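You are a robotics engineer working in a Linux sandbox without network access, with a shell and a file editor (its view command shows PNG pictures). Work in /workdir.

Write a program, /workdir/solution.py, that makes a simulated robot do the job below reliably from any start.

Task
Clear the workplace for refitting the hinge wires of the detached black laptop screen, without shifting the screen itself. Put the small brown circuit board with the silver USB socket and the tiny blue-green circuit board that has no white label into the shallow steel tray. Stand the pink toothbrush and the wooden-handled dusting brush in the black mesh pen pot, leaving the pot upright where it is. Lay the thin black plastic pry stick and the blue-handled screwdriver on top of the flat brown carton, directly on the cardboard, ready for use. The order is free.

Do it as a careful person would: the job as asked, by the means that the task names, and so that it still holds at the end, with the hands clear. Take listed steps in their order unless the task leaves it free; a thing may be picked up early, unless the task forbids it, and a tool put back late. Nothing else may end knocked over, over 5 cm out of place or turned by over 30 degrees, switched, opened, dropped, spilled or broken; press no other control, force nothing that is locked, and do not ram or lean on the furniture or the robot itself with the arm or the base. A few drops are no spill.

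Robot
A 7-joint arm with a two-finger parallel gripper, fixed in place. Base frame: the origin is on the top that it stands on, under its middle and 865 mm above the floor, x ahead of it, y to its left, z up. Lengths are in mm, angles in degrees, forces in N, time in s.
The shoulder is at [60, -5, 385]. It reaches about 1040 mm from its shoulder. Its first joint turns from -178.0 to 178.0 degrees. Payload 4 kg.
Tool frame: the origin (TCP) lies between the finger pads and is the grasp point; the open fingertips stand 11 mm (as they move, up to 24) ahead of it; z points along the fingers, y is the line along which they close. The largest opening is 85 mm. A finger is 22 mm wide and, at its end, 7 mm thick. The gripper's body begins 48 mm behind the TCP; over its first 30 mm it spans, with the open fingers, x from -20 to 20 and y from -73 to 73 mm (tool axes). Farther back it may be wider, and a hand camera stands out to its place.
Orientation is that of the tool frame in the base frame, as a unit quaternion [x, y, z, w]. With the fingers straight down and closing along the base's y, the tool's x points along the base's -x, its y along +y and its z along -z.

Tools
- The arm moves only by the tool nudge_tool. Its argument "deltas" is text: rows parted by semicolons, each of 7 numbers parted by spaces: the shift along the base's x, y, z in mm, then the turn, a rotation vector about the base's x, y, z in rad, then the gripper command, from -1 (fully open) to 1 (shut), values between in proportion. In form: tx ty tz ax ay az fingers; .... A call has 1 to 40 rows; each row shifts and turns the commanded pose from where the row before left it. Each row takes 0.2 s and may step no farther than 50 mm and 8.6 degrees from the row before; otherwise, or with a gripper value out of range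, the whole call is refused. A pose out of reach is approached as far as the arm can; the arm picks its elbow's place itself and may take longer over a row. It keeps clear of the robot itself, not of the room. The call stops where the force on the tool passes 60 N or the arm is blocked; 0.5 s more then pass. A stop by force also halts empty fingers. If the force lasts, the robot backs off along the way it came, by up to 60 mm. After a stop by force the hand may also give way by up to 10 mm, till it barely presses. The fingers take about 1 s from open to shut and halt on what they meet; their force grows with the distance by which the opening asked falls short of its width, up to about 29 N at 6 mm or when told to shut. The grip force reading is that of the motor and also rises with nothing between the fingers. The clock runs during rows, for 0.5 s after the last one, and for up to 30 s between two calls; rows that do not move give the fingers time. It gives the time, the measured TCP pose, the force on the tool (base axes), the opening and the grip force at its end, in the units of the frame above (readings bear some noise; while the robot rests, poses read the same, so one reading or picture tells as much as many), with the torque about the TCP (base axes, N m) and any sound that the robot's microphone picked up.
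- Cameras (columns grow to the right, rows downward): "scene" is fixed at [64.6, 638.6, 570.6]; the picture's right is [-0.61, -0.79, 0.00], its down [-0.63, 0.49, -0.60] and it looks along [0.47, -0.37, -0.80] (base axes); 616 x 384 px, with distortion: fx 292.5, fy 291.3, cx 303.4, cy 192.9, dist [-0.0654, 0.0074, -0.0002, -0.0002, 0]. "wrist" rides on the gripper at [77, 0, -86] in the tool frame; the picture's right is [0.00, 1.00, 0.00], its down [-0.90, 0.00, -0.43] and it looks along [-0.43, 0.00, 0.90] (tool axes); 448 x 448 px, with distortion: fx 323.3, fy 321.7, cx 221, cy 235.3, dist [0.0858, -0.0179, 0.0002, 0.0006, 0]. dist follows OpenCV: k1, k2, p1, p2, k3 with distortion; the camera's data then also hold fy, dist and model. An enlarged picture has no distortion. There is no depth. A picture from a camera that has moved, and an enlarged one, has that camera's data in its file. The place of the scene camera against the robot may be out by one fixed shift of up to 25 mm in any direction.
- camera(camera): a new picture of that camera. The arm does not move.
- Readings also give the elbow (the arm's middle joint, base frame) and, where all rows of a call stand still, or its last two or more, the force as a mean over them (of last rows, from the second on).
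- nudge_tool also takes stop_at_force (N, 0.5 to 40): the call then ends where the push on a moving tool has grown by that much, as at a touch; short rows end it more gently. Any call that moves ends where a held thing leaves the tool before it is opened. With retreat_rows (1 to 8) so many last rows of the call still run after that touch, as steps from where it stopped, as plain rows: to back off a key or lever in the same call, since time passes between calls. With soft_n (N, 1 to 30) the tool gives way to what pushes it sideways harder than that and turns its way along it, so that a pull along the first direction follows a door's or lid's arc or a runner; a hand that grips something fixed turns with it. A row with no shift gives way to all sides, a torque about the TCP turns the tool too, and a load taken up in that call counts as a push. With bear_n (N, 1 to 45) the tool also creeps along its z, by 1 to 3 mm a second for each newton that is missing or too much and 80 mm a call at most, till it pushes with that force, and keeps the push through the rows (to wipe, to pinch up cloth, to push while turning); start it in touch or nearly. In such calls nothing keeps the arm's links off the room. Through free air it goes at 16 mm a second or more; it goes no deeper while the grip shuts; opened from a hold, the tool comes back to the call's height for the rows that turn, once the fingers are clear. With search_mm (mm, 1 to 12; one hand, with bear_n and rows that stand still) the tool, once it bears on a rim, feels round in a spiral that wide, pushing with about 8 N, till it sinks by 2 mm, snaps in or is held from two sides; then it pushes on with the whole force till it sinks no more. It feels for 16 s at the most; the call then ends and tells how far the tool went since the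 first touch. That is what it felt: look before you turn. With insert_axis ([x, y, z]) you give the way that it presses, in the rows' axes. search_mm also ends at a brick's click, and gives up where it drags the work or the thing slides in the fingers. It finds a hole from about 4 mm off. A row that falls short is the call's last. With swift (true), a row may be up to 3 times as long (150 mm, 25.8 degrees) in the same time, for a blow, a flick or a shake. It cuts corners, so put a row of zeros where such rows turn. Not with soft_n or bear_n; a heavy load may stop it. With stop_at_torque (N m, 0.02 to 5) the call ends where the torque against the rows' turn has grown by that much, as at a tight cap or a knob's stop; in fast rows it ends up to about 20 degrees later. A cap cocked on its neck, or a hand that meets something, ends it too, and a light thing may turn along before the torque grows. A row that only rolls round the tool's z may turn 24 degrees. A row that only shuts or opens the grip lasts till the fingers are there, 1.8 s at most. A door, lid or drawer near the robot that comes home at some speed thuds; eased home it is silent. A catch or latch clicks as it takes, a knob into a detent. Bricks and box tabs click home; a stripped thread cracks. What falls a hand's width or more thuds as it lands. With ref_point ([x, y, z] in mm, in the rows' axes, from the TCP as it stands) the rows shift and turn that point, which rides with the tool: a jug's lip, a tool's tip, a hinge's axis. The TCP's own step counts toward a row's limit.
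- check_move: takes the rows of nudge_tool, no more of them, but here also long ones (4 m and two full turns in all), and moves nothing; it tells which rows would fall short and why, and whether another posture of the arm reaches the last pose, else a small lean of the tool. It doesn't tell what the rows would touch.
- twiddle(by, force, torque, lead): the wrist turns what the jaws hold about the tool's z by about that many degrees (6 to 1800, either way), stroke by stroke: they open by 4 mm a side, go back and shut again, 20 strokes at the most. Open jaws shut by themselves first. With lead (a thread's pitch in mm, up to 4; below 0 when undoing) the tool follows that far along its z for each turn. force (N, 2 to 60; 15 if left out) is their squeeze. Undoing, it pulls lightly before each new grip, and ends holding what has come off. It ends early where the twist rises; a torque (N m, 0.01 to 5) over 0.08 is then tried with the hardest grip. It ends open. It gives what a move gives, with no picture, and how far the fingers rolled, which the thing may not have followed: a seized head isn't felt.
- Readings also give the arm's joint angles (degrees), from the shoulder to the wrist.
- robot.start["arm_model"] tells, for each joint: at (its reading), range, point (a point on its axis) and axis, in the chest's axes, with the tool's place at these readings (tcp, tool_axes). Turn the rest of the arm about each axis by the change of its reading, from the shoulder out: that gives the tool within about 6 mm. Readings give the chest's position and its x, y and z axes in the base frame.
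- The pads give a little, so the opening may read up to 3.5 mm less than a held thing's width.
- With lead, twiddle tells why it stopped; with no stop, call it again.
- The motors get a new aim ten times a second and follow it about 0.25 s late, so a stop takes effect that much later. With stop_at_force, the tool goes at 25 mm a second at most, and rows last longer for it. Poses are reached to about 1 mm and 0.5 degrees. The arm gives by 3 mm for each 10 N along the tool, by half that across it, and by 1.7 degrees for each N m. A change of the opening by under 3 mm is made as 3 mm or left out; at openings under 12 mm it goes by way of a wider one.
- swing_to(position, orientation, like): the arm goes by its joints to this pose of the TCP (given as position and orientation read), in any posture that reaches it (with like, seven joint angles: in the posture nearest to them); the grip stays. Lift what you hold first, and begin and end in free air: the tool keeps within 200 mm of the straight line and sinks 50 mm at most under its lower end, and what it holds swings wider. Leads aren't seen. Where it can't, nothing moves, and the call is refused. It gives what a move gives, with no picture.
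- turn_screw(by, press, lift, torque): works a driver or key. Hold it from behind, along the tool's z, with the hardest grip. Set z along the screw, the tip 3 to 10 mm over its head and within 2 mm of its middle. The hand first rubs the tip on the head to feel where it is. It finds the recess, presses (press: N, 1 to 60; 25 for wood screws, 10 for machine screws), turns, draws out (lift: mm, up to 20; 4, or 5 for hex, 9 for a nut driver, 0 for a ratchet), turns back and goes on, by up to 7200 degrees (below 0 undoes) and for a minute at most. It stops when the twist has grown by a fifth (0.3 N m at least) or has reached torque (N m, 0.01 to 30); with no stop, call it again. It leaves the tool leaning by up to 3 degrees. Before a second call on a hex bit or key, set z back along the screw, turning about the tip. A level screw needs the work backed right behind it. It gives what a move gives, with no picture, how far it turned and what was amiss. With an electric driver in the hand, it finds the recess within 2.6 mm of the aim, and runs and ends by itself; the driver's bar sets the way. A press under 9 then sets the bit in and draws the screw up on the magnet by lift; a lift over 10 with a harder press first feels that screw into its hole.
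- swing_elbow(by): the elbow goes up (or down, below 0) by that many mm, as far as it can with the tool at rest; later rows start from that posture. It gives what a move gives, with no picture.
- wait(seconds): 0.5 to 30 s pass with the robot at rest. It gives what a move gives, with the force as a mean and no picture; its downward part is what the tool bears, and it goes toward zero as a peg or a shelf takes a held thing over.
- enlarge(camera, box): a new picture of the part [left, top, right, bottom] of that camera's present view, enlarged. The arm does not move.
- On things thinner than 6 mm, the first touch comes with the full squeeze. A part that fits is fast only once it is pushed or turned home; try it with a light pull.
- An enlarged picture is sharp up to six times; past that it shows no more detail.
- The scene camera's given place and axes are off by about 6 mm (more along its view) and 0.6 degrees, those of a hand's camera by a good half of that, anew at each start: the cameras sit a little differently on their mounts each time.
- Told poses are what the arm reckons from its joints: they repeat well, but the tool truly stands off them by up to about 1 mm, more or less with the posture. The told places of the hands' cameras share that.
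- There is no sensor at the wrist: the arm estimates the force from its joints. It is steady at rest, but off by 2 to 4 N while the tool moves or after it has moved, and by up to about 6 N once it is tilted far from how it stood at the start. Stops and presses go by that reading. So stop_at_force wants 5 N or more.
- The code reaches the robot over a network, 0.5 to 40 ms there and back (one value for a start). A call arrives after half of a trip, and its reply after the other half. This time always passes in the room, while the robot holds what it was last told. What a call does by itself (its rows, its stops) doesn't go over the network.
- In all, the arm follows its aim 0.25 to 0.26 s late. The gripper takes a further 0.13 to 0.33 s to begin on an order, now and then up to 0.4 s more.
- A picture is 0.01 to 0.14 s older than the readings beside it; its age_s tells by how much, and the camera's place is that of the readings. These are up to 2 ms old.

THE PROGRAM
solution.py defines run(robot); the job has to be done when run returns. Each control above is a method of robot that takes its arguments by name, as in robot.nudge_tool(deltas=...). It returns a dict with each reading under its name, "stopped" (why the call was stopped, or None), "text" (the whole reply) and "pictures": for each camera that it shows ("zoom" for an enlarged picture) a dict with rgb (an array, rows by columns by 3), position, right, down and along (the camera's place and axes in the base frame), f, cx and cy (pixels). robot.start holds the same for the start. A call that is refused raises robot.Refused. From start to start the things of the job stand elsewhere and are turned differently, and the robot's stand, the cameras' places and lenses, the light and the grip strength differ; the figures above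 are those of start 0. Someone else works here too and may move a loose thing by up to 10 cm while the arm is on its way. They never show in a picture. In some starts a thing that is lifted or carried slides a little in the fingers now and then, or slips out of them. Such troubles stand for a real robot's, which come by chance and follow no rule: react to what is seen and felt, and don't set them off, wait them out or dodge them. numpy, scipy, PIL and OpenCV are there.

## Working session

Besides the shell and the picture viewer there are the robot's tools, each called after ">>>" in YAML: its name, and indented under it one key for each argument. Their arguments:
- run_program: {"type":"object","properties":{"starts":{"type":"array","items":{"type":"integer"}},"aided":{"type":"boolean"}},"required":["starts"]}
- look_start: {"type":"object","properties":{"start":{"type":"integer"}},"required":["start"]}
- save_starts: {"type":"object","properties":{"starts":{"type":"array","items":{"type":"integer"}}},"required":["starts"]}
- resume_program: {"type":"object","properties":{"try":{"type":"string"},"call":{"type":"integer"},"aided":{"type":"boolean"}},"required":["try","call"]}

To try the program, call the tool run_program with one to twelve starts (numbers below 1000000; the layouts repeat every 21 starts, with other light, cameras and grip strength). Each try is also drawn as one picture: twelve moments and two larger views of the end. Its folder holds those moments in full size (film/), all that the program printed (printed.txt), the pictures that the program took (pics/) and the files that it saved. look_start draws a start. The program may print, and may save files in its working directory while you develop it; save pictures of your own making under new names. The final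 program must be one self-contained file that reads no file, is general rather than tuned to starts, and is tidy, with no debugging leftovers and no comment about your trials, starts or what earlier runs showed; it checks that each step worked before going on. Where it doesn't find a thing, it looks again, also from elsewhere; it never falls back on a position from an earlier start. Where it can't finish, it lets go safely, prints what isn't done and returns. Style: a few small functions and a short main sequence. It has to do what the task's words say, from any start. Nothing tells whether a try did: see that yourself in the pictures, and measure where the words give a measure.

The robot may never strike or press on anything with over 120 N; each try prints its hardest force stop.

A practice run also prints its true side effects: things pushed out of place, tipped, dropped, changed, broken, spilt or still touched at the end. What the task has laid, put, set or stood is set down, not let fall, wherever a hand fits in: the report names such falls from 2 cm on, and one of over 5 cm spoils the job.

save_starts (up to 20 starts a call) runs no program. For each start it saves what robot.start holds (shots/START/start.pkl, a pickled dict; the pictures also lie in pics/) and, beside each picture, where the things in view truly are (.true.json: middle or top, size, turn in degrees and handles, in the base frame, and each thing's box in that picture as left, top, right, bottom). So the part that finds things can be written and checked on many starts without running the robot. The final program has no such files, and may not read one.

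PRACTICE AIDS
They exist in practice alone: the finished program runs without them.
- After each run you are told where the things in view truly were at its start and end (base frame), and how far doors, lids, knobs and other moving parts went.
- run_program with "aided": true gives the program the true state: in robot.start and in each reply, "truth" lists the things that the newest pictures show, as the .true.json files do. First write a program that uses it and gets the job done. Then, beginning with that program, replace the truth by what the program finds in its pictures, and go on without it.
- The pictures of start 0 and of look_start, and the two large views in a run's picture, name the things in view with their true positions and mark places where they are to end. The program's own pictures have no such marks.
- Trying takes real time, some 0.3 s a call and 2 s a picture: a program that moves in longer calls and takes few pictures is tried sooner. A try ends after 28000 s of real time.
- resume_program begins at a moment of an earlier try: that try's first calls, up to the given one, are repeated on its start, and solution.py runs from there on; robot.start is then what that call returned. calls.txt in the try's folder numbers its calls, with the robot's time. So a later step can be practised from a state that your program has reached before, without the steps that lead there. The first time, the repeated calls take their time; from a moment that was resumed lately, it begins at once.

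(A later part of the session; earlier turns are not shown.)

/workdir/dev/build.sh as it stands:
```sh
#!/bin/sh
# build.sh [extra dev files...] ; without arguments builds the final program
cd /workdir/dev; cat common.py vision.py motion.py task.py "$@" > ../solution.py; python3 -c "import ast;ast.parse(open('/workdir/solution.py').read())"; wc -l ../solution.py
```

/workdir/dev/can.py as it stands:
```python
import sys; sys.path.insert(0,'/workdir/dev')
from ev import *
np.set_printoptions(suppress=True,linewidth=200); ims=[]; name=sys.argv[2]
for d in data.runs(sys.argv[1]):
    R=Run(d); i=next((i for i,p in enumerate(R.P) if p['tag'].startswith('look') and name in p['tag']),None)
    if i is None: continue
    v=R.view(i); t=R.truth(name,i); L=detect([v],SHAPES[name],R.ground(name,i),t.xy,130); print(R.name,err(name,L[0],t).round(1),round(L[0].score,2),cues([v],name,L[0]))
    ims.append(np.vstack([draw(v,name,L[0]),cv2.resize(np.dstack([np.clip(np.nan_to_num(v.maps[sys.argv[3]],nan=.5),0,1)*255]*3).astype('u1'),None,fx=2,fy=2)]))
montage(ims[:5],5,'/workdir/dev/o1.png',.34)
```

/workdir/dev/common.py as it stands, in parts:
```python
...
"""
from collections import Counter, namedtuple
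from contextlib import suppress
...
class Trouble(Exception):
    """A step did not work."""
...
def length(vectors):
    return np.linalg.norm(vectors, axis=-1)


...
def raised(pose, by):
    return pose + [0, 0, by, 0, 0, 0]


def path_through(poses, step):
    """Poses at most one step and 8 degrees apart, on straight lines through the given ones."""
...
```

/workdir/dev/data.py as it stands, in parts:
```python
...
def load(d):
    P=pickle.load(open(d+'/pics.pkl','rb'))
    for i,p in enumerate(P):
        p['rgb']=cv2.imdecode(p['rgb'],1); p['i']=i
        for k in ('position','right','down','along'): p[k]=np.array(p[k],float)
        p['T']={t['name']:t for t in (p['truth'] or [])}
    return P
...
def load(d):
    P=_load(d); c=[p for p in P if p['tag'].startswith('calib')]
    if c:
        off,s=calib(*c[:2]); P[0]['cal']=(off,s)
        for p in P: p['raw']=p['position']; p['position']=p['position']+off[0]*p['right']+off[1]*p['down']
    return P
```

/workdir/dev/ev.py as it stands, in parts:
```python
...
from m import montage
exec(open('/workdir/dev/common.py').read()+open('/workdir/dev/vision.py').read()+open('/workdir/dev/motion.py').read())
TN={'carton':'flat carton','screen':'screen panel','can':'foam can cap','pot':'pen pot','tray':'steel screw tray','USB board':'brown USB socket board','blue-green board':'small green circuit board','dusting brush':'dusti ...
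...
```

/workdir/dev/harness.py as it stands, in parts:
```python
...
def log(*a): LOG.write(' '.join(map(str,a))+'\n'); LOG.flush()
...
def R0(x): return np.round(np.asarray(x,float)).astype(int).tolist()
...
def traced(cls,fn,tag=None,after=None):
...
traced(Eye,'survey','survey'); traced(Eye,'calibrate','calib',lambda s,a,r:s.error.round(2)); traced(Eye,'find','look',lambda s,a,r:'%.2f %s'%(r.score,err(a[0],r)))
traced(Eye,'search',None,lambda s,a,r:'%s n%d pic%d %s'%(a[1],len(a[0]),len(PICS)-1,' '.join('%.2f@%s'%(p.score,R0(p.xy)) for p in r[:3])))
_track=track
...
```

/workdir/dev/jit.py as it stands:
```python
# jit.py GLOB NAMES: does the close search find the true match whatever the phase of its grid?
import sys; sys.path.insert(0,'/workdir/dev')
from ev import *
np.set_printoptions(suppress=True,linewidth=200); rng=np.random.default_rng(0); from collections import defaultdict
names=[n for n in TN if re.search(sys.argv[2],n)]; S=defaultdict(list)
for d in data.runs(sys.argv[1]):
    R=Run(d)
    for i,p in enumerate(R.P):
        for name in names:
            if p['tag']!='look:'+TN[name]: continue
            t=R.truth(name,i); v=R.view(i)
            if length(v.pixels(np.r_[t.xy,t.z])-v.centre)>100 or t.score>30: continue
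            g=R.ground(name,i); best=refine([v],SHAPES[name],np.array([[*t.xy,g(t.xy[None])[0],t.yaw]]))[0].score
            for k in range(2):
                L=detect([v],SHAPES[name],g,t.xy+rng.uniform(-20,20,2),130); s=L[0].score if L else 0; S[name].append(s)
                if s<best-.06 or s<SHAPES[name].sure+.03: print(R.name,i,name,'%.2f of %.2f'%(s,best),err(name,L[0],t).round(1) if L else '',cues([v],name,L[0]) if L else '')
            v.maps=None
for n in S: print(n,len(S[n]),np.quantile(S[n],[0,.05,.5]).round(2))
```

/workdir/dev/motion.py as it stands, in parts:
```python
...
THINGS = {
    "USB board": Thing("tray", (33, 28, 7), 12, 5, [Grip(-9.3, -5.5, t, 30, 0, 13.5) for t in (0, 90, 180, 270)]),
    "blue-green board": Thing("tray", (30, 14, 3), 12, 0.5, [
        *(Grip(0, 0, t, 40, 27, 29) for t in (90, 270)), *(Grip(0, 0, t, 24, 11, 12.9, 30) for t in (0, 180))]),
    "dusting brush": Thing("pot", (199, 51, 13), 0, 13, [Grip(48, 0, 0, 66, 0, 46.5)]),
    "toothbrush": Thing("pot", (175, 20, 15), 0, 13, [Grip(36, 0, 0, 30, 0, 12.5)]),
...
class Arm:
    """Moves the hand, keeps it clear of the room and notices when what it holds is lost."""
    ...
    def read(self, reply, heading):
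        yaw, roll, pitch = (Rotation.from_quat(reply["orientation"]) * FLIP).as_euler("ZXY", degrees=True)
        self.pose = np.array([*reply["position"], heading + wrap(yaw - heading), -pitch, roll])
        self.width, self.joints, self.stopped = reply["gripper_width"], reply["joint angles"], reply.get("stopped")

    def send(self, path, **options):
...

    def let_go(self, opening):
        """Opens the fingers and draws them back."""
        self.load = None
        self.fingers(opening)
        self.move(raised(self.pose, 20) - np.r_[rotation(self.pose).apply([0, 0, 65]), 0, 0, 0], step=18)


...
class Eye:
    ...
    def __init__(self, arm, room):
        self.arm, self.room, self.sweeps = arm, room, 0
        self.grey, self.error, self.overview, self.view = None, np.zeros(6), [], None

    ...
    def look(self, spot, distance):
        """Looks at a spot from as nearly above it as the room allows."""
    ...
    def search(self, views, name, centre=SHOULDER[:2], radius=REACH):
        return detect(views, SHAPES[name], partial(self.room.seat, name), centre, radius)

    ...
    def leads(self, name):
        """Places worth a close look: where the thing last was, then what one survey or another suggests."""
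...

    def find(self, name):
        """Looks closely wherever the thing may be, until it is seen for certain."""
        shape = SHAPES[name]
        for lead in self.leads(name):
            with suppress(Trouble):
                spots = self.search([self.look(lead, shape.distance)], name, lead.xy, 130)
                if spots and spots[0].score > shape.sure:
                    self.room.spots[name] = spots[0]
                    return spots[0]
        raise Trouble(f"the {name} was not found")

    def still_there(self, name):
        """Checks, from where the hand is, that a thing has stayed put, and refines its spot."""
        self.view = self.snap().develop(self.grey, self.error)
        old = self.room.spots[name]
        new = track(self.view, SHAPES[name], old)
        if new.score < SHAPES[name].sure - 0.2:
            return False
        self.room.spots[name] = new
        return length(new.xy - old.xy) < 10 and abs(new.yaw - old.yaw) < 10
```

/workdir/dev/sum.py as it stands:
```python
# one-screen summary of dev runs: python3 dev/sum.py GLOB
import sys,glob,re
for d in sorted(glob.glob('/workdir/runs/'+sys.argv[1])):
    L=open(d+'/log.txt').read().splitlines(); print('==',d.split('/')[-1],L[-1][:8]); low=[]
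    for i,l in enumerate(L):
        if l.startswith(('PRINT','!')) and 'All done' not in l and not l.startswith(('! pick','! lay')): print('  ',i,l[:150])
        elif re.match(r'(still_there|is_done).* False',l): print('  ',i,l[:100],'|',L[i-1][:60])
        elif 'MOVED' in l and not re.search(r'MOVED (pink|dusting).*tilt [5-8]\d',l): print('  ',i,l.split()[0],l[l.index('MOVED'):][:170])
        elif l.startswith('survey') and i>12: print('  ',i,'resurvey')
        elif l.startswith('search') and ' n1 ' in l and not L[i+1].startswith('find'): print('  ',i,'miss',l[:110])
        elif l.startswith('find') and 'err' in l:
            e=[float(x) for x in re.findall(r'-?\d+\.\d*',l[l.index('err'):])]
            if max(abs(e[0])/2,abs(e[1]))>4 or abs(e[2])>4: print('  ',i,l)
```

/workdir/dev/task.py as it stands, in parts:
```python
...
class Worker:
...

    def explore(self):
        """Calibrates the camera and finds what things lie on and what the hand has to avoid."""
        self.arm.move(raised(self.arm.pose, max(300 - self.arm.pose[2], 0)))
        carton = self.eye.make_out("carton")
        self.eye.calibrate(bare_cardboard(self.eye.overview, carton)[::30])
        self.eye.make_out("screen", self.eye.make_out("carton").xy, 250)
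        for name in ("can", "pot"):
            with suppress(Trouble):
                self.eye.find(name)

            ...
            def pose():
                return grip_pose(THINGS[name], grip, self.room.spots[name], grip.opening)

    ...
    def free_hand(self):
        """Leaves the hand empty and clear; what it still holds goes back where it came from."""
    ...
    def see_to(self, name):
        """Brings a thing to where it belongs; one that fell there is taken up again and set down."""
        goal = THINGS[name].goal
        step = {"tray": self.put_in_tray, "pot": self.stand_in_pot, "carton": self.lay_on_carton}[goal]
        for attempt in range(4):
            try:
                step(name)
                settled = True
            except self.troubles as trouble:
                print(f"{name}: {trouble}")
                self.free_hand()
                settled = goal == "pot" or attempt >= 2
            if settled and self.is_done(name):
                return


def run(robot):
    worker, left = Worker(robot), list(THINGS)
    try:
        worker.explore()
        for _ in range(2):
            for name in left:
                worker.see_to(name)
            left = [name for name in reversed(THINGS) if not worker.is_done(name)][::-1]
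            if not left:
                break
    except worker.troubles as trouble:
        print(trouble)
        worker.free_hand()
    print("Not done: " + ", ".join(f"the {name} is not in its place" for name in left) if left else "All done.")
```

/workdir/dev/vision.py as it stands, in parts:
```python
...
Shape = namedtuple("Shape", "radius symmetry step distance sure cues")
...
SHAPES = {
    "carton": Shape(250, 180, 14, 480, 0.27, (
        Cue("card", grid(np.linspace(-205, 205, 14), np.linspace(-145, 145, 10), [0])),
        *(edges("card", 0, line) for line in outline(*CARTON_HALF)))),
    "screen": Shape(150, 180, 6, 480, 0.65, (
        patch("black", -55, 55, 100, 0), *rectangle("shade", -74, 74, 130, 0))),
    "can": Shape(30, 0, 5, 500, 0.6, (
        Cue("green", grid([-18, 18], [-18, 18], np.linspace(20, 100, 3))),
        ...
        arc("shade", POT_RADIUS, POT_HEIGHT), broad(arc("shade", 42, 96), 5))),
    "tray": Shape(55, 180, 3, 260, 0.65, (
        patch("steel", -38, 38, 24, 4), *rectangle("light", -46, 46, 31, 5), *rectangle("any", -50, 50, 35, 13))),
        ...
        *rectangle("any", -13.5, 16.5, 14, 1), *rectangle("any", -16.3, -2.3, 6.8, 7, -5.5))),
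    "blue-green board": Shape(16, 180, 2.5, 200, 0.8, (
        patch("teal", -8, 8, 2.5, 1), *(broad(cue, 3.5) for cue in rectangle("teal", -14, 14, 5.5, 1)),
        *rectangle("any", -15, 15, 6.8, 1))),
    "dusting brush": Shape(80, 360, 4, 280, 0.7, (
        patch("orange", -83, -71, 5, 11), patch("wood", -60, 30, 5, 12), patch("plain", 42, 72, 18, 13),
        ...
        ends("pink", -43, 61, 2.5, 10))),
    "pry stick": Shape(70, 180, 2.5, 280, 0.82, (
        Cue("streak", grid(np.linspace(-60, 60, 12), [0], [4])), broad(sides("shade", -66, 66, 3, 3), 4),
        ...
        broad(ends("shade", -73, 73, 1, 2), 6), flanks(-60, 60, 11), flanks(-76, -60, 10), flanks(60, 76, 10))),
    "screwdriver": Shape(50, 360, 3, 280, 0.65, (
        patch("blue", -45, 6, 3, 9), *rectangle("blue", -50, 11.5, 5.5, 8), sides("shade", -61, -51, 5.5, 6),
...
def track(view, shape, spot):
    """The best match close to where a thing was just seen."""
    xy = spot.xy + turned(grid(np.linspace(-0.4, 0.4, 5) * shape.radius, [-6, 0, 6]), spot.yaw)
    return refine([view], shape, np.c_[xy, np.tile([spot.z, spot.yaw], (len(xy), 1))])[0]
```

```bash
cd /workdir && python3 - <<'E'
v=open('dev/vision.py').read()
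for a,b in [('Shape(55, 180, 3, 260, 0.65','Shape(55, 180, 3, 260, 0.68'),('Shape(16, 180, 2.5, 200, 0.8,','Shape(16, 180, 2.5, 200, 0.86,'),('Shape(80, 360, 4, 280, 0.7,','Shape(80, 360, 4, 280, 0.75,'),('Shape(70, 180, 2.5, 280, 0.82','Shape(70, 180, 2.5, 280, 0.85'),('Shape(50, 360, 3, 280, 0.65','Shape(50, 360, 3, 280, 0.7'),('Shape(30, 0, 5, 500, 0.6,','Shape(30, 0, 5, 500, 0.65,')]:
    assert a in v,a; v=v.replace(a,b)
open('dev/vision.py','w').write(v)
m=open('dev/motion.py').read()
old=m[m.index("    def find(self, name):"):m.index("    def still_there")]
m=m.replace(old,'''    def inspect(self, name, lead):
        """The best match in a close look at a lead."""
        view = self.look(lead, SHAPES[name].distance)
        spots = [*self.search([view], name, lead.xy, 130), track(view, SHAPES[name], lead)]
        return max(spots, key=partial(self.trust, name))

    def trust(self, name, spot):
        """A match's score, less for each time that the thing could not be taken there."""
        return spot.score - 0.04 * sum(length(spot.xy - xy) < 15 for xy in self.letdowns[name])

    def find(self, name):
        """Looks closely wherever the thing may be, until it is seen for certain; else the best fair match will do."""
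        seen, trust, sure = [], partial(self.trust, name), SHAPES[name].sure
        for lead in self.leads(name):
            with suppress(Trouble):
                seen.append(self.inspect(name, lead))
            if seen and trust(seen[-1]) > sure:
                break
        else:
            if seen:
                seen.append(self.inspect(name, max(seen, key=trust)))
            if not seen or seen[-1].score < sure - 0.12:
                raise Trouble(f"the {name} was not found")
        self.room.spots[name] = seen[-1]
        return seen[-1]

''')
m=m.replace("self.arm, self.room, self.sweeps = arm, room, 0","self.arm, self.room, self.sweeps, self.letdowns = arm, room, 0, defaultdict(list)")
open('dev/motion.py','w').write(m)
c=open('dev/common.py').read()
c=c.replace("Counter, namedtuple","Counter, defaultdict, namedtuple")
open('dev/common.py','w').write(c)
t=open('dev/task.py').read()
t=t.replace('''                self.free_hand()
                settled =''','''                self.free_hand()
                if name in self.room.spots:
                    self.eye.letdowns[name].append(self.room.spots[name].xy)
                settled =''')
open('dev/task.py','w').write(t)
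h=open('dev/harness.py').read()
h=h.replace("traced(Eye,'search',None,lambda s,a,r:'%s n%d pic%d %s'%(a[1],len(a[0]),len(PICS)-1,' '.join('%.2f@%s'%(p.score,R0(p.xy)) for p in r[:3])))","traced(Eye,'search',None,lambda s,a,r:'%s n%d pic%d %s'%(a[1],len(a[0]),len(PICS)-1,' '.join('%.2f@%s'%(p.score,R0(p.xy)) for p in r[:2])))")
open('dev/harness.py','w').write(h)
s=open('dev/sum.py').read()
s=s.replace("l.startswith('survey') and i>12","l.startswith('survey') and i>30").replace("not L[i+1].startswith('find')","not L[i+2].startswith('find')")
open('dev/sum.py','w').write(s)
E
dev/build.sh harness.py
```

```text
988 ../solution.py
```

>>> run_program:
  starts: [42,43,44,46,47,50,51,53]
  aided: true

```text
start 42: the program ran to its end; ended at 315 s after 206 calls; force stops 0; side effects: none; picture: runs/021_start42/film.png
truly, at the start (base frame, mm): brown USB socket board middle [655.0, 418.0, -61.0], turned 3.0 degrees; screw tray top [223.0, 615.0, -121.0], turned -50.0 degrees; small green circuit board middle [366.0, 432.0, -69.0], turned 176.0 degrees; steel screw tray middle [223.0, 615.0, -118.0], turned -50.0 degrees; pink toothbrush middle [430.0, 323.0, -63.0], turned 89.0 degrees; pen pot middle [313.0, 797.0, -75.0], turned 0.0 degrees; dusting brush middle [477.0, 262.0, -64.0], turned 82.0 degrees; plastic pry stick middle [429.0, 625.0, -123.0], turned 91.0 degrees; flat carton middle [508.0, 348.0, -98.0], turned 0.0 degrees; small cross screwdriver middle [396.0, 622.0, -119.0], turned 94.0 degrees; foam can cap middle [307.0, 276.0, 157.0], turned 84.0 degrees; foam cleaner can middle [307.0, 276.0, 40.0], turned 84.0 degrees; steel bracket middle [307.0, 360.0, -69.0], turned 65.0 degrees; wireless card middle [220.0,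 710.0, -124.0], turned 6.0 degrees; small star screwdriver middle [367.0, 627.0, -119.0], turned 88.0 degrees; spare memory module middle [270.0, 720.0, -124.0], turned 0.0 degrees
truly, at the end (base frame, mm): brown USB socket board middle [215.0, 632.0, -118.0], turned 69.0 degrees; screw tray top [223.0, 616.0, -121.0], turned -50.0 degrees; small green circuit board middle [238.0, 598.0, -119.0], turned -140.0 degrees; steel screw tray middle [223.0, 616.0, -118.0], turned -50.0 degrees; pink toothbrush middle [296.0, 820.0, -36.0], turned 71.0 degrees; pen pot middle [313.0, 797.0, -75.0], turned 0.0 degrees; dusting brush middle [319.0, 819.0, -36.0], turned 73.0 degrees; plastic pry stick middle [385.0, 398.0, -68.0], turned 60.0 degrees; flat carton middle [509.0, 349.0, -98.0], turned 0.0 degrees; small cross screwdriver middle [446.0, 289.0, -65.0], turned 1.0 degrees; wireless card middle [220.0, 710.0, -124.0], turned 6.0 degrees; spare memory module middle [270.0, 720.0, -124.0], turned 0.0 degrees; small star screwdriver middle [367.0, 627.0, -119.0], turned 88.0 degrees; spare solid state drive middle [320.0, 730.0, -124.0], turned 3.0 degrees; steel bracket middle [307.0, 360.0, -69.0], turned 65.0 degrees; straight tweezers leg middle [474.0, 598.0, -121.0], turned to -0.0 degrees (shut 0.0, open 3.0)
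truly, parts that move: curved tweezers leg turns from 0 (shut) to 3 (open) degrees: -0 at the start, -0 to -0 on the way, -0 at the end; straight tweezers leg turns from 0 (shut) to 3 (open) degrees: -0 at the start, -0 to -0 on the way, -0 at the end; far hinge arm turns from 0 (shut) to 120 (open) degrees: 0 at the start, 0 to 0 on the way, 0 at the end; far hinge inner screw turns from 0 (shut) to 720 (open) degrees: 0 at the start, 0 to 0 on the way, 0 at the end; far hinge outer screw turns from 0 (shut) to 720 (open) degrees: 0 at the start, 0 to 0 on the way, 0 at the end
[315] All done.

start 43: the program ran to its end; ended at 328 s after 211 calls; force stops 0; side effects: none; picture: runs/021_start43/film.png
truly, at the start (base frame, mm): brown USB socket board middle [648.0, 368.0, -61.0], turned -126.0 degrees; screw tray top [235.0, 594.0, -121.0], turned 153.0 degrees; small green circuit board middle [473.0, 469.0, -69.0], turned 25.0 degrees; steel screw tray middle [235.0, 594.0, -118.0], turned 153.0 degrees; pink toothbrush middle [430.0, 323.0, -63.0], turned 89.0 degrees; pen pot middle [313.0, 797.0, -75.0], turned 0.0 degrees; dusting brush middle [477.0, 262.0, -64.0], turned 82.0 degrees; plastic pry stick middle [439.0, 599.0, -123.0], turned 95.0 degrees; flat carton middle [508.0, 348.0, -98.0], turned 0.0 degrees; small cross screwdriver middle [396.0, 622.0, -119.0], turned 94.0 degrees; foam can cap middle [307.0, 276.0, 157.0], turned 84.0 degrees; foam cleaner can middle [307.0, 276.0, 40.0], turned 84.0 degrees; steel bracket middle [307.0, 360.0, -69.0], turned 65.0 degrees; wireless card middle [220.0, 710.0, -124.0], turned 6.0 degrees; spare memory module middle [270.0, 720.0, -124.0], turned 0.0 degrees; small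 star screwdriver middle [367.0, 627.0, -119.0], turned 88.0 degrees
truly, at the end (base frame, mm): brown USB socket board middle [255.0, 586.0, -118.0], turned -117.0 degrees; screw tray top [235.0, 594.0, -121.0], turned 153.0 degrees; small green circuit board middle [213.0, 605.0, -119.0], turned -117.0 degrees; steel screw tray middle [235.0, 594.0, -118.0], turned 153.0 degrees; pink toothbrush middle [296.0, 819.0, -36.0], turned 72.0 degrees; pen pot middle [313.0, 797.0, -75.0], turned 0.0 degrees; dusting brush middle [319.0, 818.0, -36.0], turned 73.0 degrees; plastic pry stick middle [444.0, 457.0, -68.0], turned 0.0 degrees; flat carton middle [509.0, 349.0, -98.0], turned 0.0 degrees; small cross screwdriver middle [426.0, 372.0, -65.0], turned -30.0 degrees; small star screwdriver middle [365.0, 627.0, -119.0], turned 89.0 degrees; wireless card middle [220.0, 710.0, -124.0], turned 6.0 degrees; spare memory module middle [270.0, 720.0, -124.0], turned 0.0 degrees; steel bracket middle [307.0, 360.0, -69.0], turned 65.0 degrees; spare solid state drive middle [320.0, 730.0, -124.0], turned 3.0 degrees; straight tweezers leg middle [474.0, 598.0, -121.0], turned to -0.0 degrees (shut 0.0, open 3.0)
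truly, parts that move: curved tweezers leg turns from 0 (shut) to 3 (open) degrees: -0 at the start, -0 to -0 on the way, -0 at the end; straight tweezers leg turns from 0 (shut) to 3 (open) degrees: -0 at the start, -0 to -0 on the way, -0 at the end; far hinge inner screw turns from 0 (shut) to 720 (open) degrees: 0 at the start, 0 to 0 on the way, 0 at the end; far hinge outer screw turns from 0 (shut) to 720 (open) degrees: 0 at the start, 0 to 0 on the way, 0 at the end; far hinge arm turns from 0 (shut) to 120 (open) degrees: 0 at the start, 0 to 0 on the way, 0 at the end
[328] All done.

start 44: the program ran to its end; ended at 321 s after 214 calls; force stops 0; side effects: none; picture: runs/021_start44/film.png
truly, at the start (base frame, mm): brown USB socket board middle [802.0, -173.0, -61.0], turned -32.0 degrees; screw tray top [708.0, 302.0, -121.0], turned -178.0 degrees; small green circuit board middle [695.0, 126.0, -69.0], turned -174.0 degrees; steel screw tray middle [708.0, 302.0, -118.0], turned -178.0 degrees; pink toothbrush middle [603.0, -5.0, -63.0], turned 44.0 degrees; pen pot middle [855.0, 413.0, -75.0], turned -45.0 degrees; dusting brush middle [593.0, -81.0, -64.0], turned 37.0 degrees; plastic pry stick middle [797.0, 191.0, -123.0], turned -126.0 degrees; flat carton middle [677.0, -42.0, -98.0], turned -45.0 degrees; small cross screwdriver middle [638.0, 380.0, -119.0], turned 58.0 degrees; foam can cap middle [483.0, 49.0, 157.0], turned 39.0 degrees; foam cleaner can middle [483.0, 49.0, 40.0], turned 39.0 degrees; rubber bumper middle [569.0, 36.0, -69.0], turned -58.0 degrees; curved tweezers leg middle [698.0, 5.0, -66.0], turned to -0.0 degrees (shut 0.0, open 3.0); curved tweezers middle [699.0, 4.0, -69.0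], turned -75.0 degrees; screen panel middle [747.0, -174.0, -66.0], turned -45.0 degrees
truly, at the end (base frame, mm): brown USB socket board middle [729.0, 307.0, -118.0], turned 1.0 degrees; screw tray top [709.0, 303.0, -121.0], turned -179.0 degrees; small green circuit board middle [685.0, 303.0, -119.0], turned -89.0 degrees; steel screw tray middle [709.0, 303.0, -118.0], turned -179.0 degrees; pink toothbrush middle [860.0, 442.0, -35.0], turned 24.0 degrees; pen pot middle [855.0, 414.0, -75.0], turned -45.0 degrees; dusting brush middle [875.0, 424.0, -36.0], turned 27.0 degrees; plastic pry stick middle [709.0, 80.0, -68.0], turned 135.0 degrees; flat carton middle [677.0, -42.0, -98.0], turned -45.0 degrees; small cross screwdriver middle [606.0, 31.0, -65.0], turned 45.0 degrees; small star screwdriver middle [774.0, 255.0, -119.0], turned 43.0 degrees; spare memory module middle [771.0, 389.0, -124.0], turned -45.0 degrees; wireless card middle [728.0, 417.0, -124.0], turned -39.0 degrees; spare solid state drive middle [813.0, 361.0, -124.0], turned -42.0 degrees; steel bracket middle [542.0, 108.0, -69.0], turned 20.0 degrees; insulating tape middle [926.0, 347.0, -115.0], turned -45.0 degrees
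truly, parts that move: curved tweezers leg turns from 0 (shut) to 3 (open) degrees: -0 at the start, -0 to -0 on the way, -0 at the end; straight tweezers leg turns from 0 (shut) to 3 (open) degrees: -0 at the start, -0 to -0 on the way, -0 at the end; far hinge arm turns from 0 (shut) to 120 (open) degrees: 0 at the start, 0 to 0 on the way, 0 at the end; far hinge inner screw turns from 0 (shut) to 720 (open) degrees: 0 at the start, 0 to 0 on the way, 0 at the end; far hinge outer screw turns from 0 (shut) to 720 (open) degrees: 0 at the start, 0 to 0 on the way, 0 at the end
[321] All done.

start 46: the program ran to its end; ended at 322 s after 216 calls; force stops 0; side effects: none; picture: runs/021_start46/film.png
truly, at the start (base frame, mm): brown USB socket board middle [631.0, -260.0, -61.0], turned -95.0 degrees; screw tray top [619.0, 222.0, -121.0], turned -157.0 degrees; small green circuit board middle [561.0, 19.0, -69.0], turned -122.0 degrees; steel screw tray middle [619.0, 222.0, -118.0], turned -157.0 degrees; pink toothbrush middle [532.0, -76.0, -63.0], turned 44.0 degrees; pen pot middle [785.0, 342.0, -75.0], turned -45.0 degrees; dusting brush middle [522.0, -152.0, -64.0], turned 37.0 degrees; plastic pry stick middle [745.0, 139.0, -123.0], turned 46.0 degrees; flat carton middle [606.0, -113.0, -98.0], turned -45.0 degrees; small cross screwdriver middle [720.0, 161.0, -119.0], turned 49.0 degrees; foam can cap middle [412.0, -22.0, 157.0], turned 39.0 degrees; foam cleaner can middle [412.0, -22.0, 40.0], turned 39.0 degrees; screen panel middle [677.0, -245.0, -66.0], turned -45.0 degrees; detached screen housing middle [677.0, -245.0, -66.0], turned -45.0 degrees; near hinge arm middle [656.0, -403.0, -61.0], turned to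 0.0 degrees (shut 0.0, open 120.0); short curled black aerial wire middle [700.0, -360.0, -62.0]
truly, at the end (base frame, mm): brown USB socket board middle [636.0, 235.0, -118.0], turned 23.0 degrees; screw tray top [620.0, 224.0, -121.0], turned -157.0 degrees; small green circuit board middle [597.0, 215.0, -119.0], turned -67.0 degrees; steel screw tray middle [620.0, 224.0, -118.0], turned -157.0 degrees; pink toothbrush middle [789.0, 368.0, -39.0], turned 25.0 degrees; pen pot middle [785.0, 342.0, -75.0], turned -45.0 degrees; dusting brush middle [805.0, 350.0, -36.0], turned 24.0 degrees; plastic pry stick middle [641.0, 5.0, -68.0], turned -45.0 degrees; flat carton middle [606.0, -113.0, -98.0], turned -45.0 degrees; small star screwdriver middle [703.0, 185.0, -119.0], turned 43.0 degrees; spare memory module middle [700.0, 318.0, -124.0], turned -45.0 degrees; wireless card middle [657.0, 347.0, -124.0], turned -39.0 degrees; spare solid state drive middle [742.0, 290.0, -124.0], turned -42.0 degrees; straight tweezers leg middle [758.0, 88.0, -121.0], turned to -0.0 degrees (shut 0.0, open 3.0); straight tweezers middle [762.0, 91.0, -124.0], turned 41.0 degrees; steel bracket middle [471.0, 38.0, -69.0], turned 20.0 degrees
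truly, parts that move: near hinge arm turns from 0 (shut) to 120 (open) degrees: 0 at the start, 0 to 0 on the way, 0 at the end; curved tweezers leg turns from 0 (shut) to 3 (open) degrees: -0 at the start, -0 to -0 on the way, -0 at the end; straight tweezers leg turns from 0 (shut) to 3 (open) degrees: -0 at the start, -0 to -0 on the way, -0 at the end; near hinge inner screw turns from 0 (shut) to 720 (open) degrees: 0 at the start, 0 to 0 on the way, 0 at the end; near hinge outer screw turns from 0 (shut) to 720 (open) degrees: 0 at the start, 0 to 0 on the way, 0 at the end
[322] All done.

start 47: the program ran to its end; ended at 331 s after 220 calls; force stops 0; side effects: none; picture: runs/021_start47/film.png
truly, at the start (base frame, mm): brown USB socket board middle [670.0, -115.0, -61.0], turned 122.0 degrees; screw tray top [538.0, 371.0, -121.0], turned -108.0 degrees; small green circuit board middle [736.0, 95.0, -69.0], turned -53.0 degrees; steel screw tray middle [538.0, 371.0, -118.0], turned -108.0 degrees; pink toothbrush middle [567.0, 31.0, -63.0], turned 44.0 degrees; pen pot middle [820.0, 448.0, -75.0], turned -45.0 degrees; dusting brush middle [557.0, -46.0, -64.0], turned 37.0 degrees; plastic pry stick middle [752.0, 246.0, -123.0], turned 52.0 degrees; flat carton middle [641.0, -7.0, -98.0], turned -45.0 degrees; small cross screwdriver middle [661.0, 331.0, -119.0], turned 85.0 degrees; foam can cap middle [447.0, 84.0, 157.0], turned 39.0 degrees
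truly, at the end (base frame, mm): brown USB socket board middle [533.0, 348.0, -118.0], turned -108.0 degrees; screw tray top [538.0, 372.0, -121.0], turned -108.0 degrees; small green circuit board middle [543.0, 389.0, -119.0], turned -19.0 degrees; steel screw tray middle [538.0, 372.0, -118.0], turned -108.0 degrees; pink toothbrush middle [821.0, 475.0, -37.0], turned 33.0 degrees; pen pot middle [820.0, 449.0, -75.0], turned -45.0 degrees; dusting brush middle [839.0, 460.0, -36.0], turned 35.0 degrees; plastic pry stick middle [593.0, 117.0, -68.0], turned 15.0 degrees; flat carton middle [641.0, -7.0, -98.0], turned -45.0 degrees; small cross screwdriver middle [572.0, -5.0, -65.0], turned -45.0 degrees; small star screwdriver middle [739.0, 290.0, -119.0], turned 43.0 degrees; wireless card middle [693.0, 453.0, -124.0], turned -39.0 degrees; foam cleaner can middle [447.0, 84.0, 40.0], turned 39.0 degrees; spare memory module middle [735.0, 425.0, -124.0], turned -45.0 degrees; spare solid state drive middle [778.0, 396.0, -124.0], turned -42.0 degrees; foam can cap middle [447.0, 84.0, 157.0], turned 39.0 degrees
truly, parts that move: curved tweezers leg turns from 0 (shut) to 3 (open) degrees: -0 at the start, -0 to -0 on the way, -0 at the end; far hinge arm turns from 0 (shut) to 120 (open) degrees: 0 at the start, 0 to 0 on the way, 0 at the end; straight tweezers leg turns from 0 (shut) to 3 (open) degrees: -0 at the start, -0 to -0 on the way, -0 at the end
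[331] All done.

start 50: the program ran to its end; ended at 321 s after 219 calls; force stops 0; side effects: none; picture: runs/021_start50/film.png
truly, at the start (base frame, mm): brown USB socket board middle [681.0, -286.0, -61.0], turned -25.0 degrees; screw tray top [479.0, 248.0, -121.0], turned 161.0 degrees; small green circuit board middle [587.0, 47.0, -69.0], turned -158.0 degrees; steel screw tray middle [479.0, 248.0, -118.0], turned 161.0 degrees; pink toothbrush middle [532.0, -76.0, -63.0], turned 44.0 degrees; pen pot middle [785.0, 342.0, -75.0], turned -45.0 degrees; dusting brush middle [522.0, -152.0, -64.0], turned 37.0 degrees; plastic pry stick middle [745.0, 139.0, -123.0], turned 46.0 degrees; flat carton middle [606.0, -113.0, -98.0], turned -45.0 degrees; small cross screwdriver middle [720.0, 161.0, -119.0], turned 49.0 degrees; foam can cap middle [412.0, -22.0, 157.0], turned 39.0 degrees; steel bracket middle [471.0, 38.0, -69.0], turned 20.0 degrees
truly, at the end (base frame, mm): brown USB socket board middle [460.0, 259.0, -118.0], turned 70.0 degrees; screw tray top [479.0, 248.0, -121.0], turned 161.0 degrees; small green circuit board middle [496.0, 243.0, -119.0], turned -109.0 degrees; steel screw tray middle [479.0, 248.0, -118.0], turned 161.0 degrees; pink toothbrush middle [789.0, 370.0, -37.0], turned 28.0 degrees; pen pot middle [785.0, 342.0, -75.0], turned -45.0 degrees; dusting brush middle [805.0, 352.0, -36.0], turned 26.0 degrees; plastic pry stick middle [647.0, 1.0, -68.0], turned -45.0 degrees; flat carton middle [606.0, -113.0, -98.0], turned -45.0 degrees; small cross screwdriver middle [570.0, -40.0, -65.0], turned -75.0 degrees; steel bracket middle [471.0, 38.0, -69.0], turned 20.0 degrees; wireless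 card middle [657.0, 347.0, -124.0], turned -39.0 degrees; foam cleaner can middle [412.0, -22.0, 40.0], turned 39.0 degrees; small star screwdriver middle [703.0, 185.0, -119.0], turned 43.0 degrees; spare memory module middle [700.0, 318.0, -124.0], turned -45.0 degrees; spare solid state drive middle [742.0, 290.0, -124.0], turned -42.0 degrees
truly, parts that move: curved tweezers leg turns from 0 (shut) to 3 (open) degrees: -0 at the start, -0 to -0 on the way, -0 at the end; near hinge arm turns from 0 (shut) to 120 (open) degrees: 0 at the start, 0 to 0 on the way, 0 at the end; near hinge inner screw turns from 0 (shut) to 720 (open) degrees: 0 at the start, 0 to 0 on the way, 0 at the end; near hinge outer screw turns from 0 (shut) to 720 (open) degrees: 0 at the start, 0 to 0 on the way, 0 at the end; straight tweezers leg turns from 0 (shut) to 3 (open) degrees: -0 at the start, -0 to -0 on the way, -0 at the end
[321] All done.

start 51: the program ran to its end; ended at 315 s after 214 calls; force stops 0; side effects: none; picture: runs/021_start51/film.png
truly, at the start (base frame, mm): brown USB socket board middle [708.0, -216.0, -61.0], turned -31.0 degrees; screw tray top [650.0, 479.0, -121.0], turned 0.0 degrees; small green circuit board middle [639.0, 13.0, -69.0], turned 100.0 degrees; steel screw tray middle [650.0, 479.0, -118.0], turned 0.0 degrees; pink toothbrush middle [497.0, -40.0, -63.0], turned 44.0 degrees; pen pot middle [749.0, 378.0, -75.0], turned -45.0 degrees; dusting brush middle [487.0, -116.0, -64.0], turned 37.0 degrees; plastic pry stick middle [710.0, 174.0, -123.0], turned 46.0 degrees; flat carton middle [571.0, -78.0, -98.0], turned -45.0 degrees; small cross screwdriver middle [546.0, 232.0, -119.0], turned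 -20.0 degrees; foam can cap middle [377.0, 13.0, 157.0], turned 39.0 degrees; screen panel middle [641.0, -210.0, -66.0], turned -45.0 degrees; detached screen housing middle [642.0, -210.0, -66.0], turned -45.0 degrees; near hinge arm middle [620.0, -367.0, -61.0], turned to 0.0 degrees (shut 0.0, open 120.0); short curled black aerial wire middle [664.0, -325.0, -62.0]; foam cleaner can middle [377.0, 13.0, 40.0], turned 39.0 degrees
truly, at the end (base frame, mm): brown USB socket board middle [628.0, 476.0, -118.0], turned 90.0 degrees; screw tray top [650.0, 480.0, -121.0], turned 0.0 degrees; small green circuit board middle [670.0, 481.0, -119.0], turned 91.0 degrees; steel screw tray middle [650.0, 480.0, -118.0], turned 0.0 degrees; pink toothbrush middle [753.0, 406.0, -36.0], turned 27.0 degrees; pen pot middle [749.0, 378.0, -75.0], turned -45.0 degrees; dusting brush middle [769.0, 389.0, -36.0], turned 30.0 degrees; flat carton middle [571.0, -78.0, -98.0], turned -45.0 degrees; small cross screwdriver middle [535.0, -6.0, -65.0], turned -75.0 degrees; wireless card middle [622.0, 382.0, -124.0], turned -39.0 degrees; spare memory module middle [665.0, 354.0, -124.0], turned -45.0 degrees; small star screwdriver middle [668.0, 220.0, -119.0], turned 43.0 degrees; insulating tape middle [820.0, 311.0, -115.0], turned -45.0 degrees; pliers middle [692.0, 724.0, -117.0], turned 45.0 degrees; magnifying glass middle [862.0, 524.0, -116.0], turned -37.0 degrees; black marker pen middle [918.0, 609.0, -117.0], turned 33.0 degrees
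truly, parts that move: near hinge arm turns from 0 (shut) to 120 (open) degrees: 0 at the start, 0 to 0 on the way, 0 at the end; curved tweezers leg turns from 0 (shut) to 3 (open) degrees: -0 at the start, -0 to -0 on the way, -0 at the end; far hinge arm turns from 0 (shut) to 120 (open) degrees: 0 at the start, 0 to 0 on the way, 0 at the end; far hinge inner screw turns from 0 (shut) to 720 (open) degrees: 0 at the start, 0 to 0 on the way, 0 at the end; straight tweezers leg turns from 0 (shut) to 3 (open) degrees: -0 at the start, -0 to -0 on the way, -0 at the end
[315] All done.

start 53: the program ran to its end; ended at 316 s after 213 calls; force stops 0; side effects: none; picture: runs/021_start53/film.png
truly, at the start (base frame, mm): brown USB socket board middle [595.0, -353.0, -61.0], turned 78.0 degrees; screw tray top [544.0, 309.0, -121.0], turned -135.0 degrees; small green circuit board middle [662.0, -60.0, -69.0], turned 40.0 degrees; steel screw tray middle [544.0, 309.0, -118.0], turned -135.0 degrees; pink toothbrush middle [497.0, -111.0, -63.0], turned 44.0 degrees; pen pot middle [749.0, 307.0, -75.0], turned -45.0 degrees; dusting brush middle [487.0, -187.0, -64.0], turned 37.0 degrees; plastic pry stick middle [710.0, 103.0, -123.0], turned 46.0 degrees; flat carton middle [571.0, -148.0, -98.0], turned -45.0 degrees; small cross screwdriver middle [684.0, 125.0, -119.0], turned 49.0 degrees; foam can cap middle [377.0, -57.0, 157.0], turned 39.0 degrees; screen panel middle [641.0, -281.0, -66.0], turned -45.0 degrees; detached screen housing middle [642.0, -281.0, -66.0], turned -45.0 degrees; foam cleaner can middle [377.0, -57.0, 40.0], turned 39.0 degrees; near hinge arm middle [620.0, -438.0, -61.0], turned to 0.0 degrees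 (shut 0.0, open 120.0); short curled black aerial wire middle [664.0, -396.0, -62.0]
truly, at the end (base frame, mm): brown USB socket board middle [529.0, 292.0, -118.0], turned -135.0 degrees; screw tray top [544.0, 309.0, -121.0], turned -135.0 degrees; small green circuit board middle [557.0, 322.0, -119.0], turned 136.0 degrees; steel screw tray middle [544.0, 309.0, -118.0], turned -135.0 degrees; pink toothbrush middle [755.0, 331.0, -39.0], turned 22.0 degrees; pen pot middle [749.0, 306.0, -75.0], turned -45.0 degrees; dusting brush middle [771.0, 313.0, -36.0], turned 21.0 degrees; plastic pry stick middle [608.0, -31.0, -68.0], turned -45.0 degrees; flat carton middle [571.0, -148.0, -98.0], turned -45.0 degrees; small cross screwdriver middle [535.0, -76.0, -65.0], turned -75.0 degrees; wireless card middle [622.0, 311.0, -124.0], turned -39.0 degrees; spare memory module middle [665.0, 283.0, -124.0], turned -45.0 degrees; small star screwdriver middle [668.0, 149.0, -119.0], turned 43.0 degrees; spare solid state drive middle [707.0, 254.0, -124.0], turned -42.0 degrees; straight tweezers leg middle [723.0, 52.0, -121.0], turned to -0.0 degrees (shut 0.0, open 3.0); straight tweezers middle [726.0, 55.0, -124.0], turned 41.0 degrees
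truly, parts that move: near hinge arm turns from 0 (shut) to 120 (open) degrees: 0 at the start, 0 to 0 on the way, 0 at the end; curved tweezers leg turns from 0 (shut) to 3 (open) degrees: -0 at the start, -0 to -0 on the way, -0 at the end; near hinge inner screw turns from 0 (shut) to 720 (open) degrees: 0 at the start, 0 to 0 on the way, 0 at the end; near hinge outer screw turns from 0 (shut) to 720 (open) degrees: 0 at the start, 0 to 0 on the way, 0 at the end; straight tweezers leg turns from 0 (shut) to 3 (open) degrees: -0 at the start, -0 to -0 on the way, -0 at the end
[316] All done.
```

```bash
cd /workdir && python3 dev/sum.py '021_start*'
```

```text
== 021_start42 cpu 51.2
== 021_start43 cpu 46.0
== 021_start44 cpu 44.6
== 021_start46 cpu 41.1
== 021_start47 cpu 41.7
   51 81.8 MOVED brown USB socket board [670.0, -115.0, -61.0]->[722.0, -135.0, -61.0] yaw 122.0->120.0 tilt 0
   53 still_there USB board False err [43.6 35.7] 1.8 | track 0.42 moved [10.1 17.3] 47.2 pic17
== 021_start50 cpu 40.4
   92 109.4 MOVED small green circuit board [587.0, 47.0, -69.0]->[524.0, 10.0, -69.0] yaw -158.0->-158.0 tilt 0
   94 still_there blue-green board False err [-71.5 -10.4] 0.7 | track 0.09 moved [-18.   -3.9] 15.6 pic23
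== 021_start51 cpu 40.9
== 021_start53 cpu 40.7
```

View /workdir/runs/021_start46/film.png

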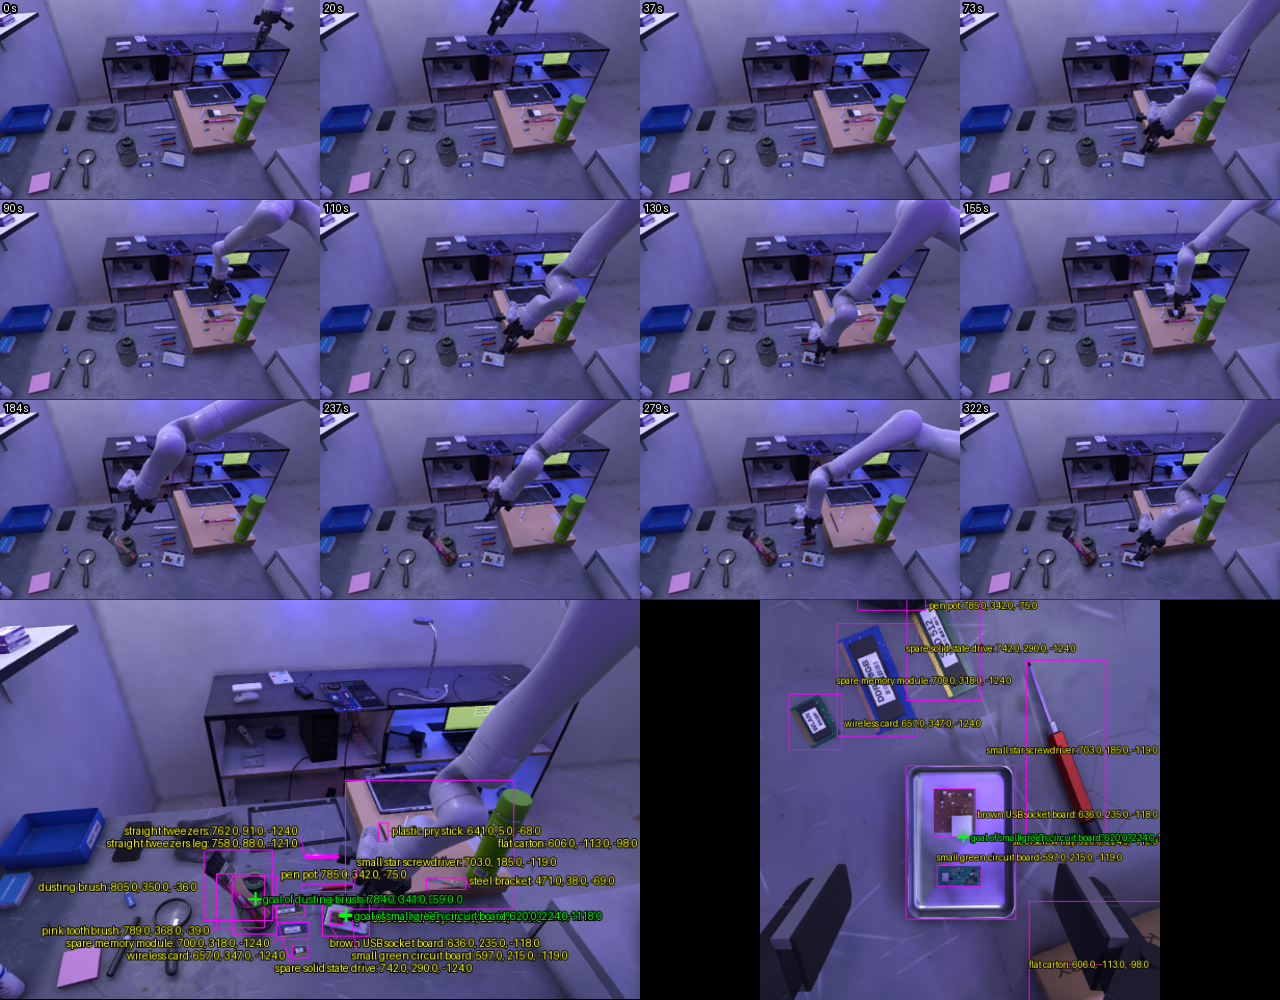

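```bash
cd /workdir && python3 - <<'E'
t=open('dev/task.py').read()
t=t.replace('''    def explore(self):
        """Calibrates the camera and finds what things lie on and what the hand has to avoid."""
        self.arm.move(raised(self.arm.pose, max(300 - self.arm.pose[2], 0)))
''','''    def explore(self):
        """Calibrates the camera and finds what things lie on and what the hand has to avoid."""
        self.arm.withdraw()
''')
t=t.replace('''            if not left:
                break
''','''            if not left:
                break
        worker.arm.withdraw()
''')
open('dev/task.py','w').write(t)
m=open('dev/motion.py').read()
m=m.replace('''    def let_go(self, opening):''','''    def withdraw(self):
        """Goes straight up until the hand is above everything."""
        self.move(raised(self.pose, max(300 - self.pose[2], 0)))

    def let_go(self, opening):''')
open('dev/motion.py','w').write(m)
E
cat > dev/drops.py <<'E'

# drop every thing once, somewhere on its way
DROPPED=set(); _move=Arm.move; RNG=np.random.default_rng()
def move(s,*poses,step=40):
    if s.load and s.load.name not in DROPPED and step==40 and length((poses[-1]-s.pose)[:3])>30 and RNG.random()<(.55 if THINGS[s.load.name].goal=='pot' and poses[-1][4]<50 else 1):
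        DROPPED.add(s.load.name); path=path_through([s.pose,*poses],step); k=RNG.integers(1,min(len(path),40)); s.send(path[:k+1]); log('DROP',s.load.name,R0(s.pose))
        s.robot.nudge_tool(deltas='0 0 0 0 0 0 %.2f'%(1-(s.width+8)/42.7)); s.robot.wait(seconds=.5); s.send(np.array([s.pose,s.pose]))
    _move(s,*poses,step=step)
Arm.move=move
E
sed -i "s/if l.startswith(('PRINT','!'))/if l.startswith(('PRINT','!','DROP'))/" dev/sum.py; dev/build.sh harness.py drops.py
```

```text
1002 ../solution.py
```

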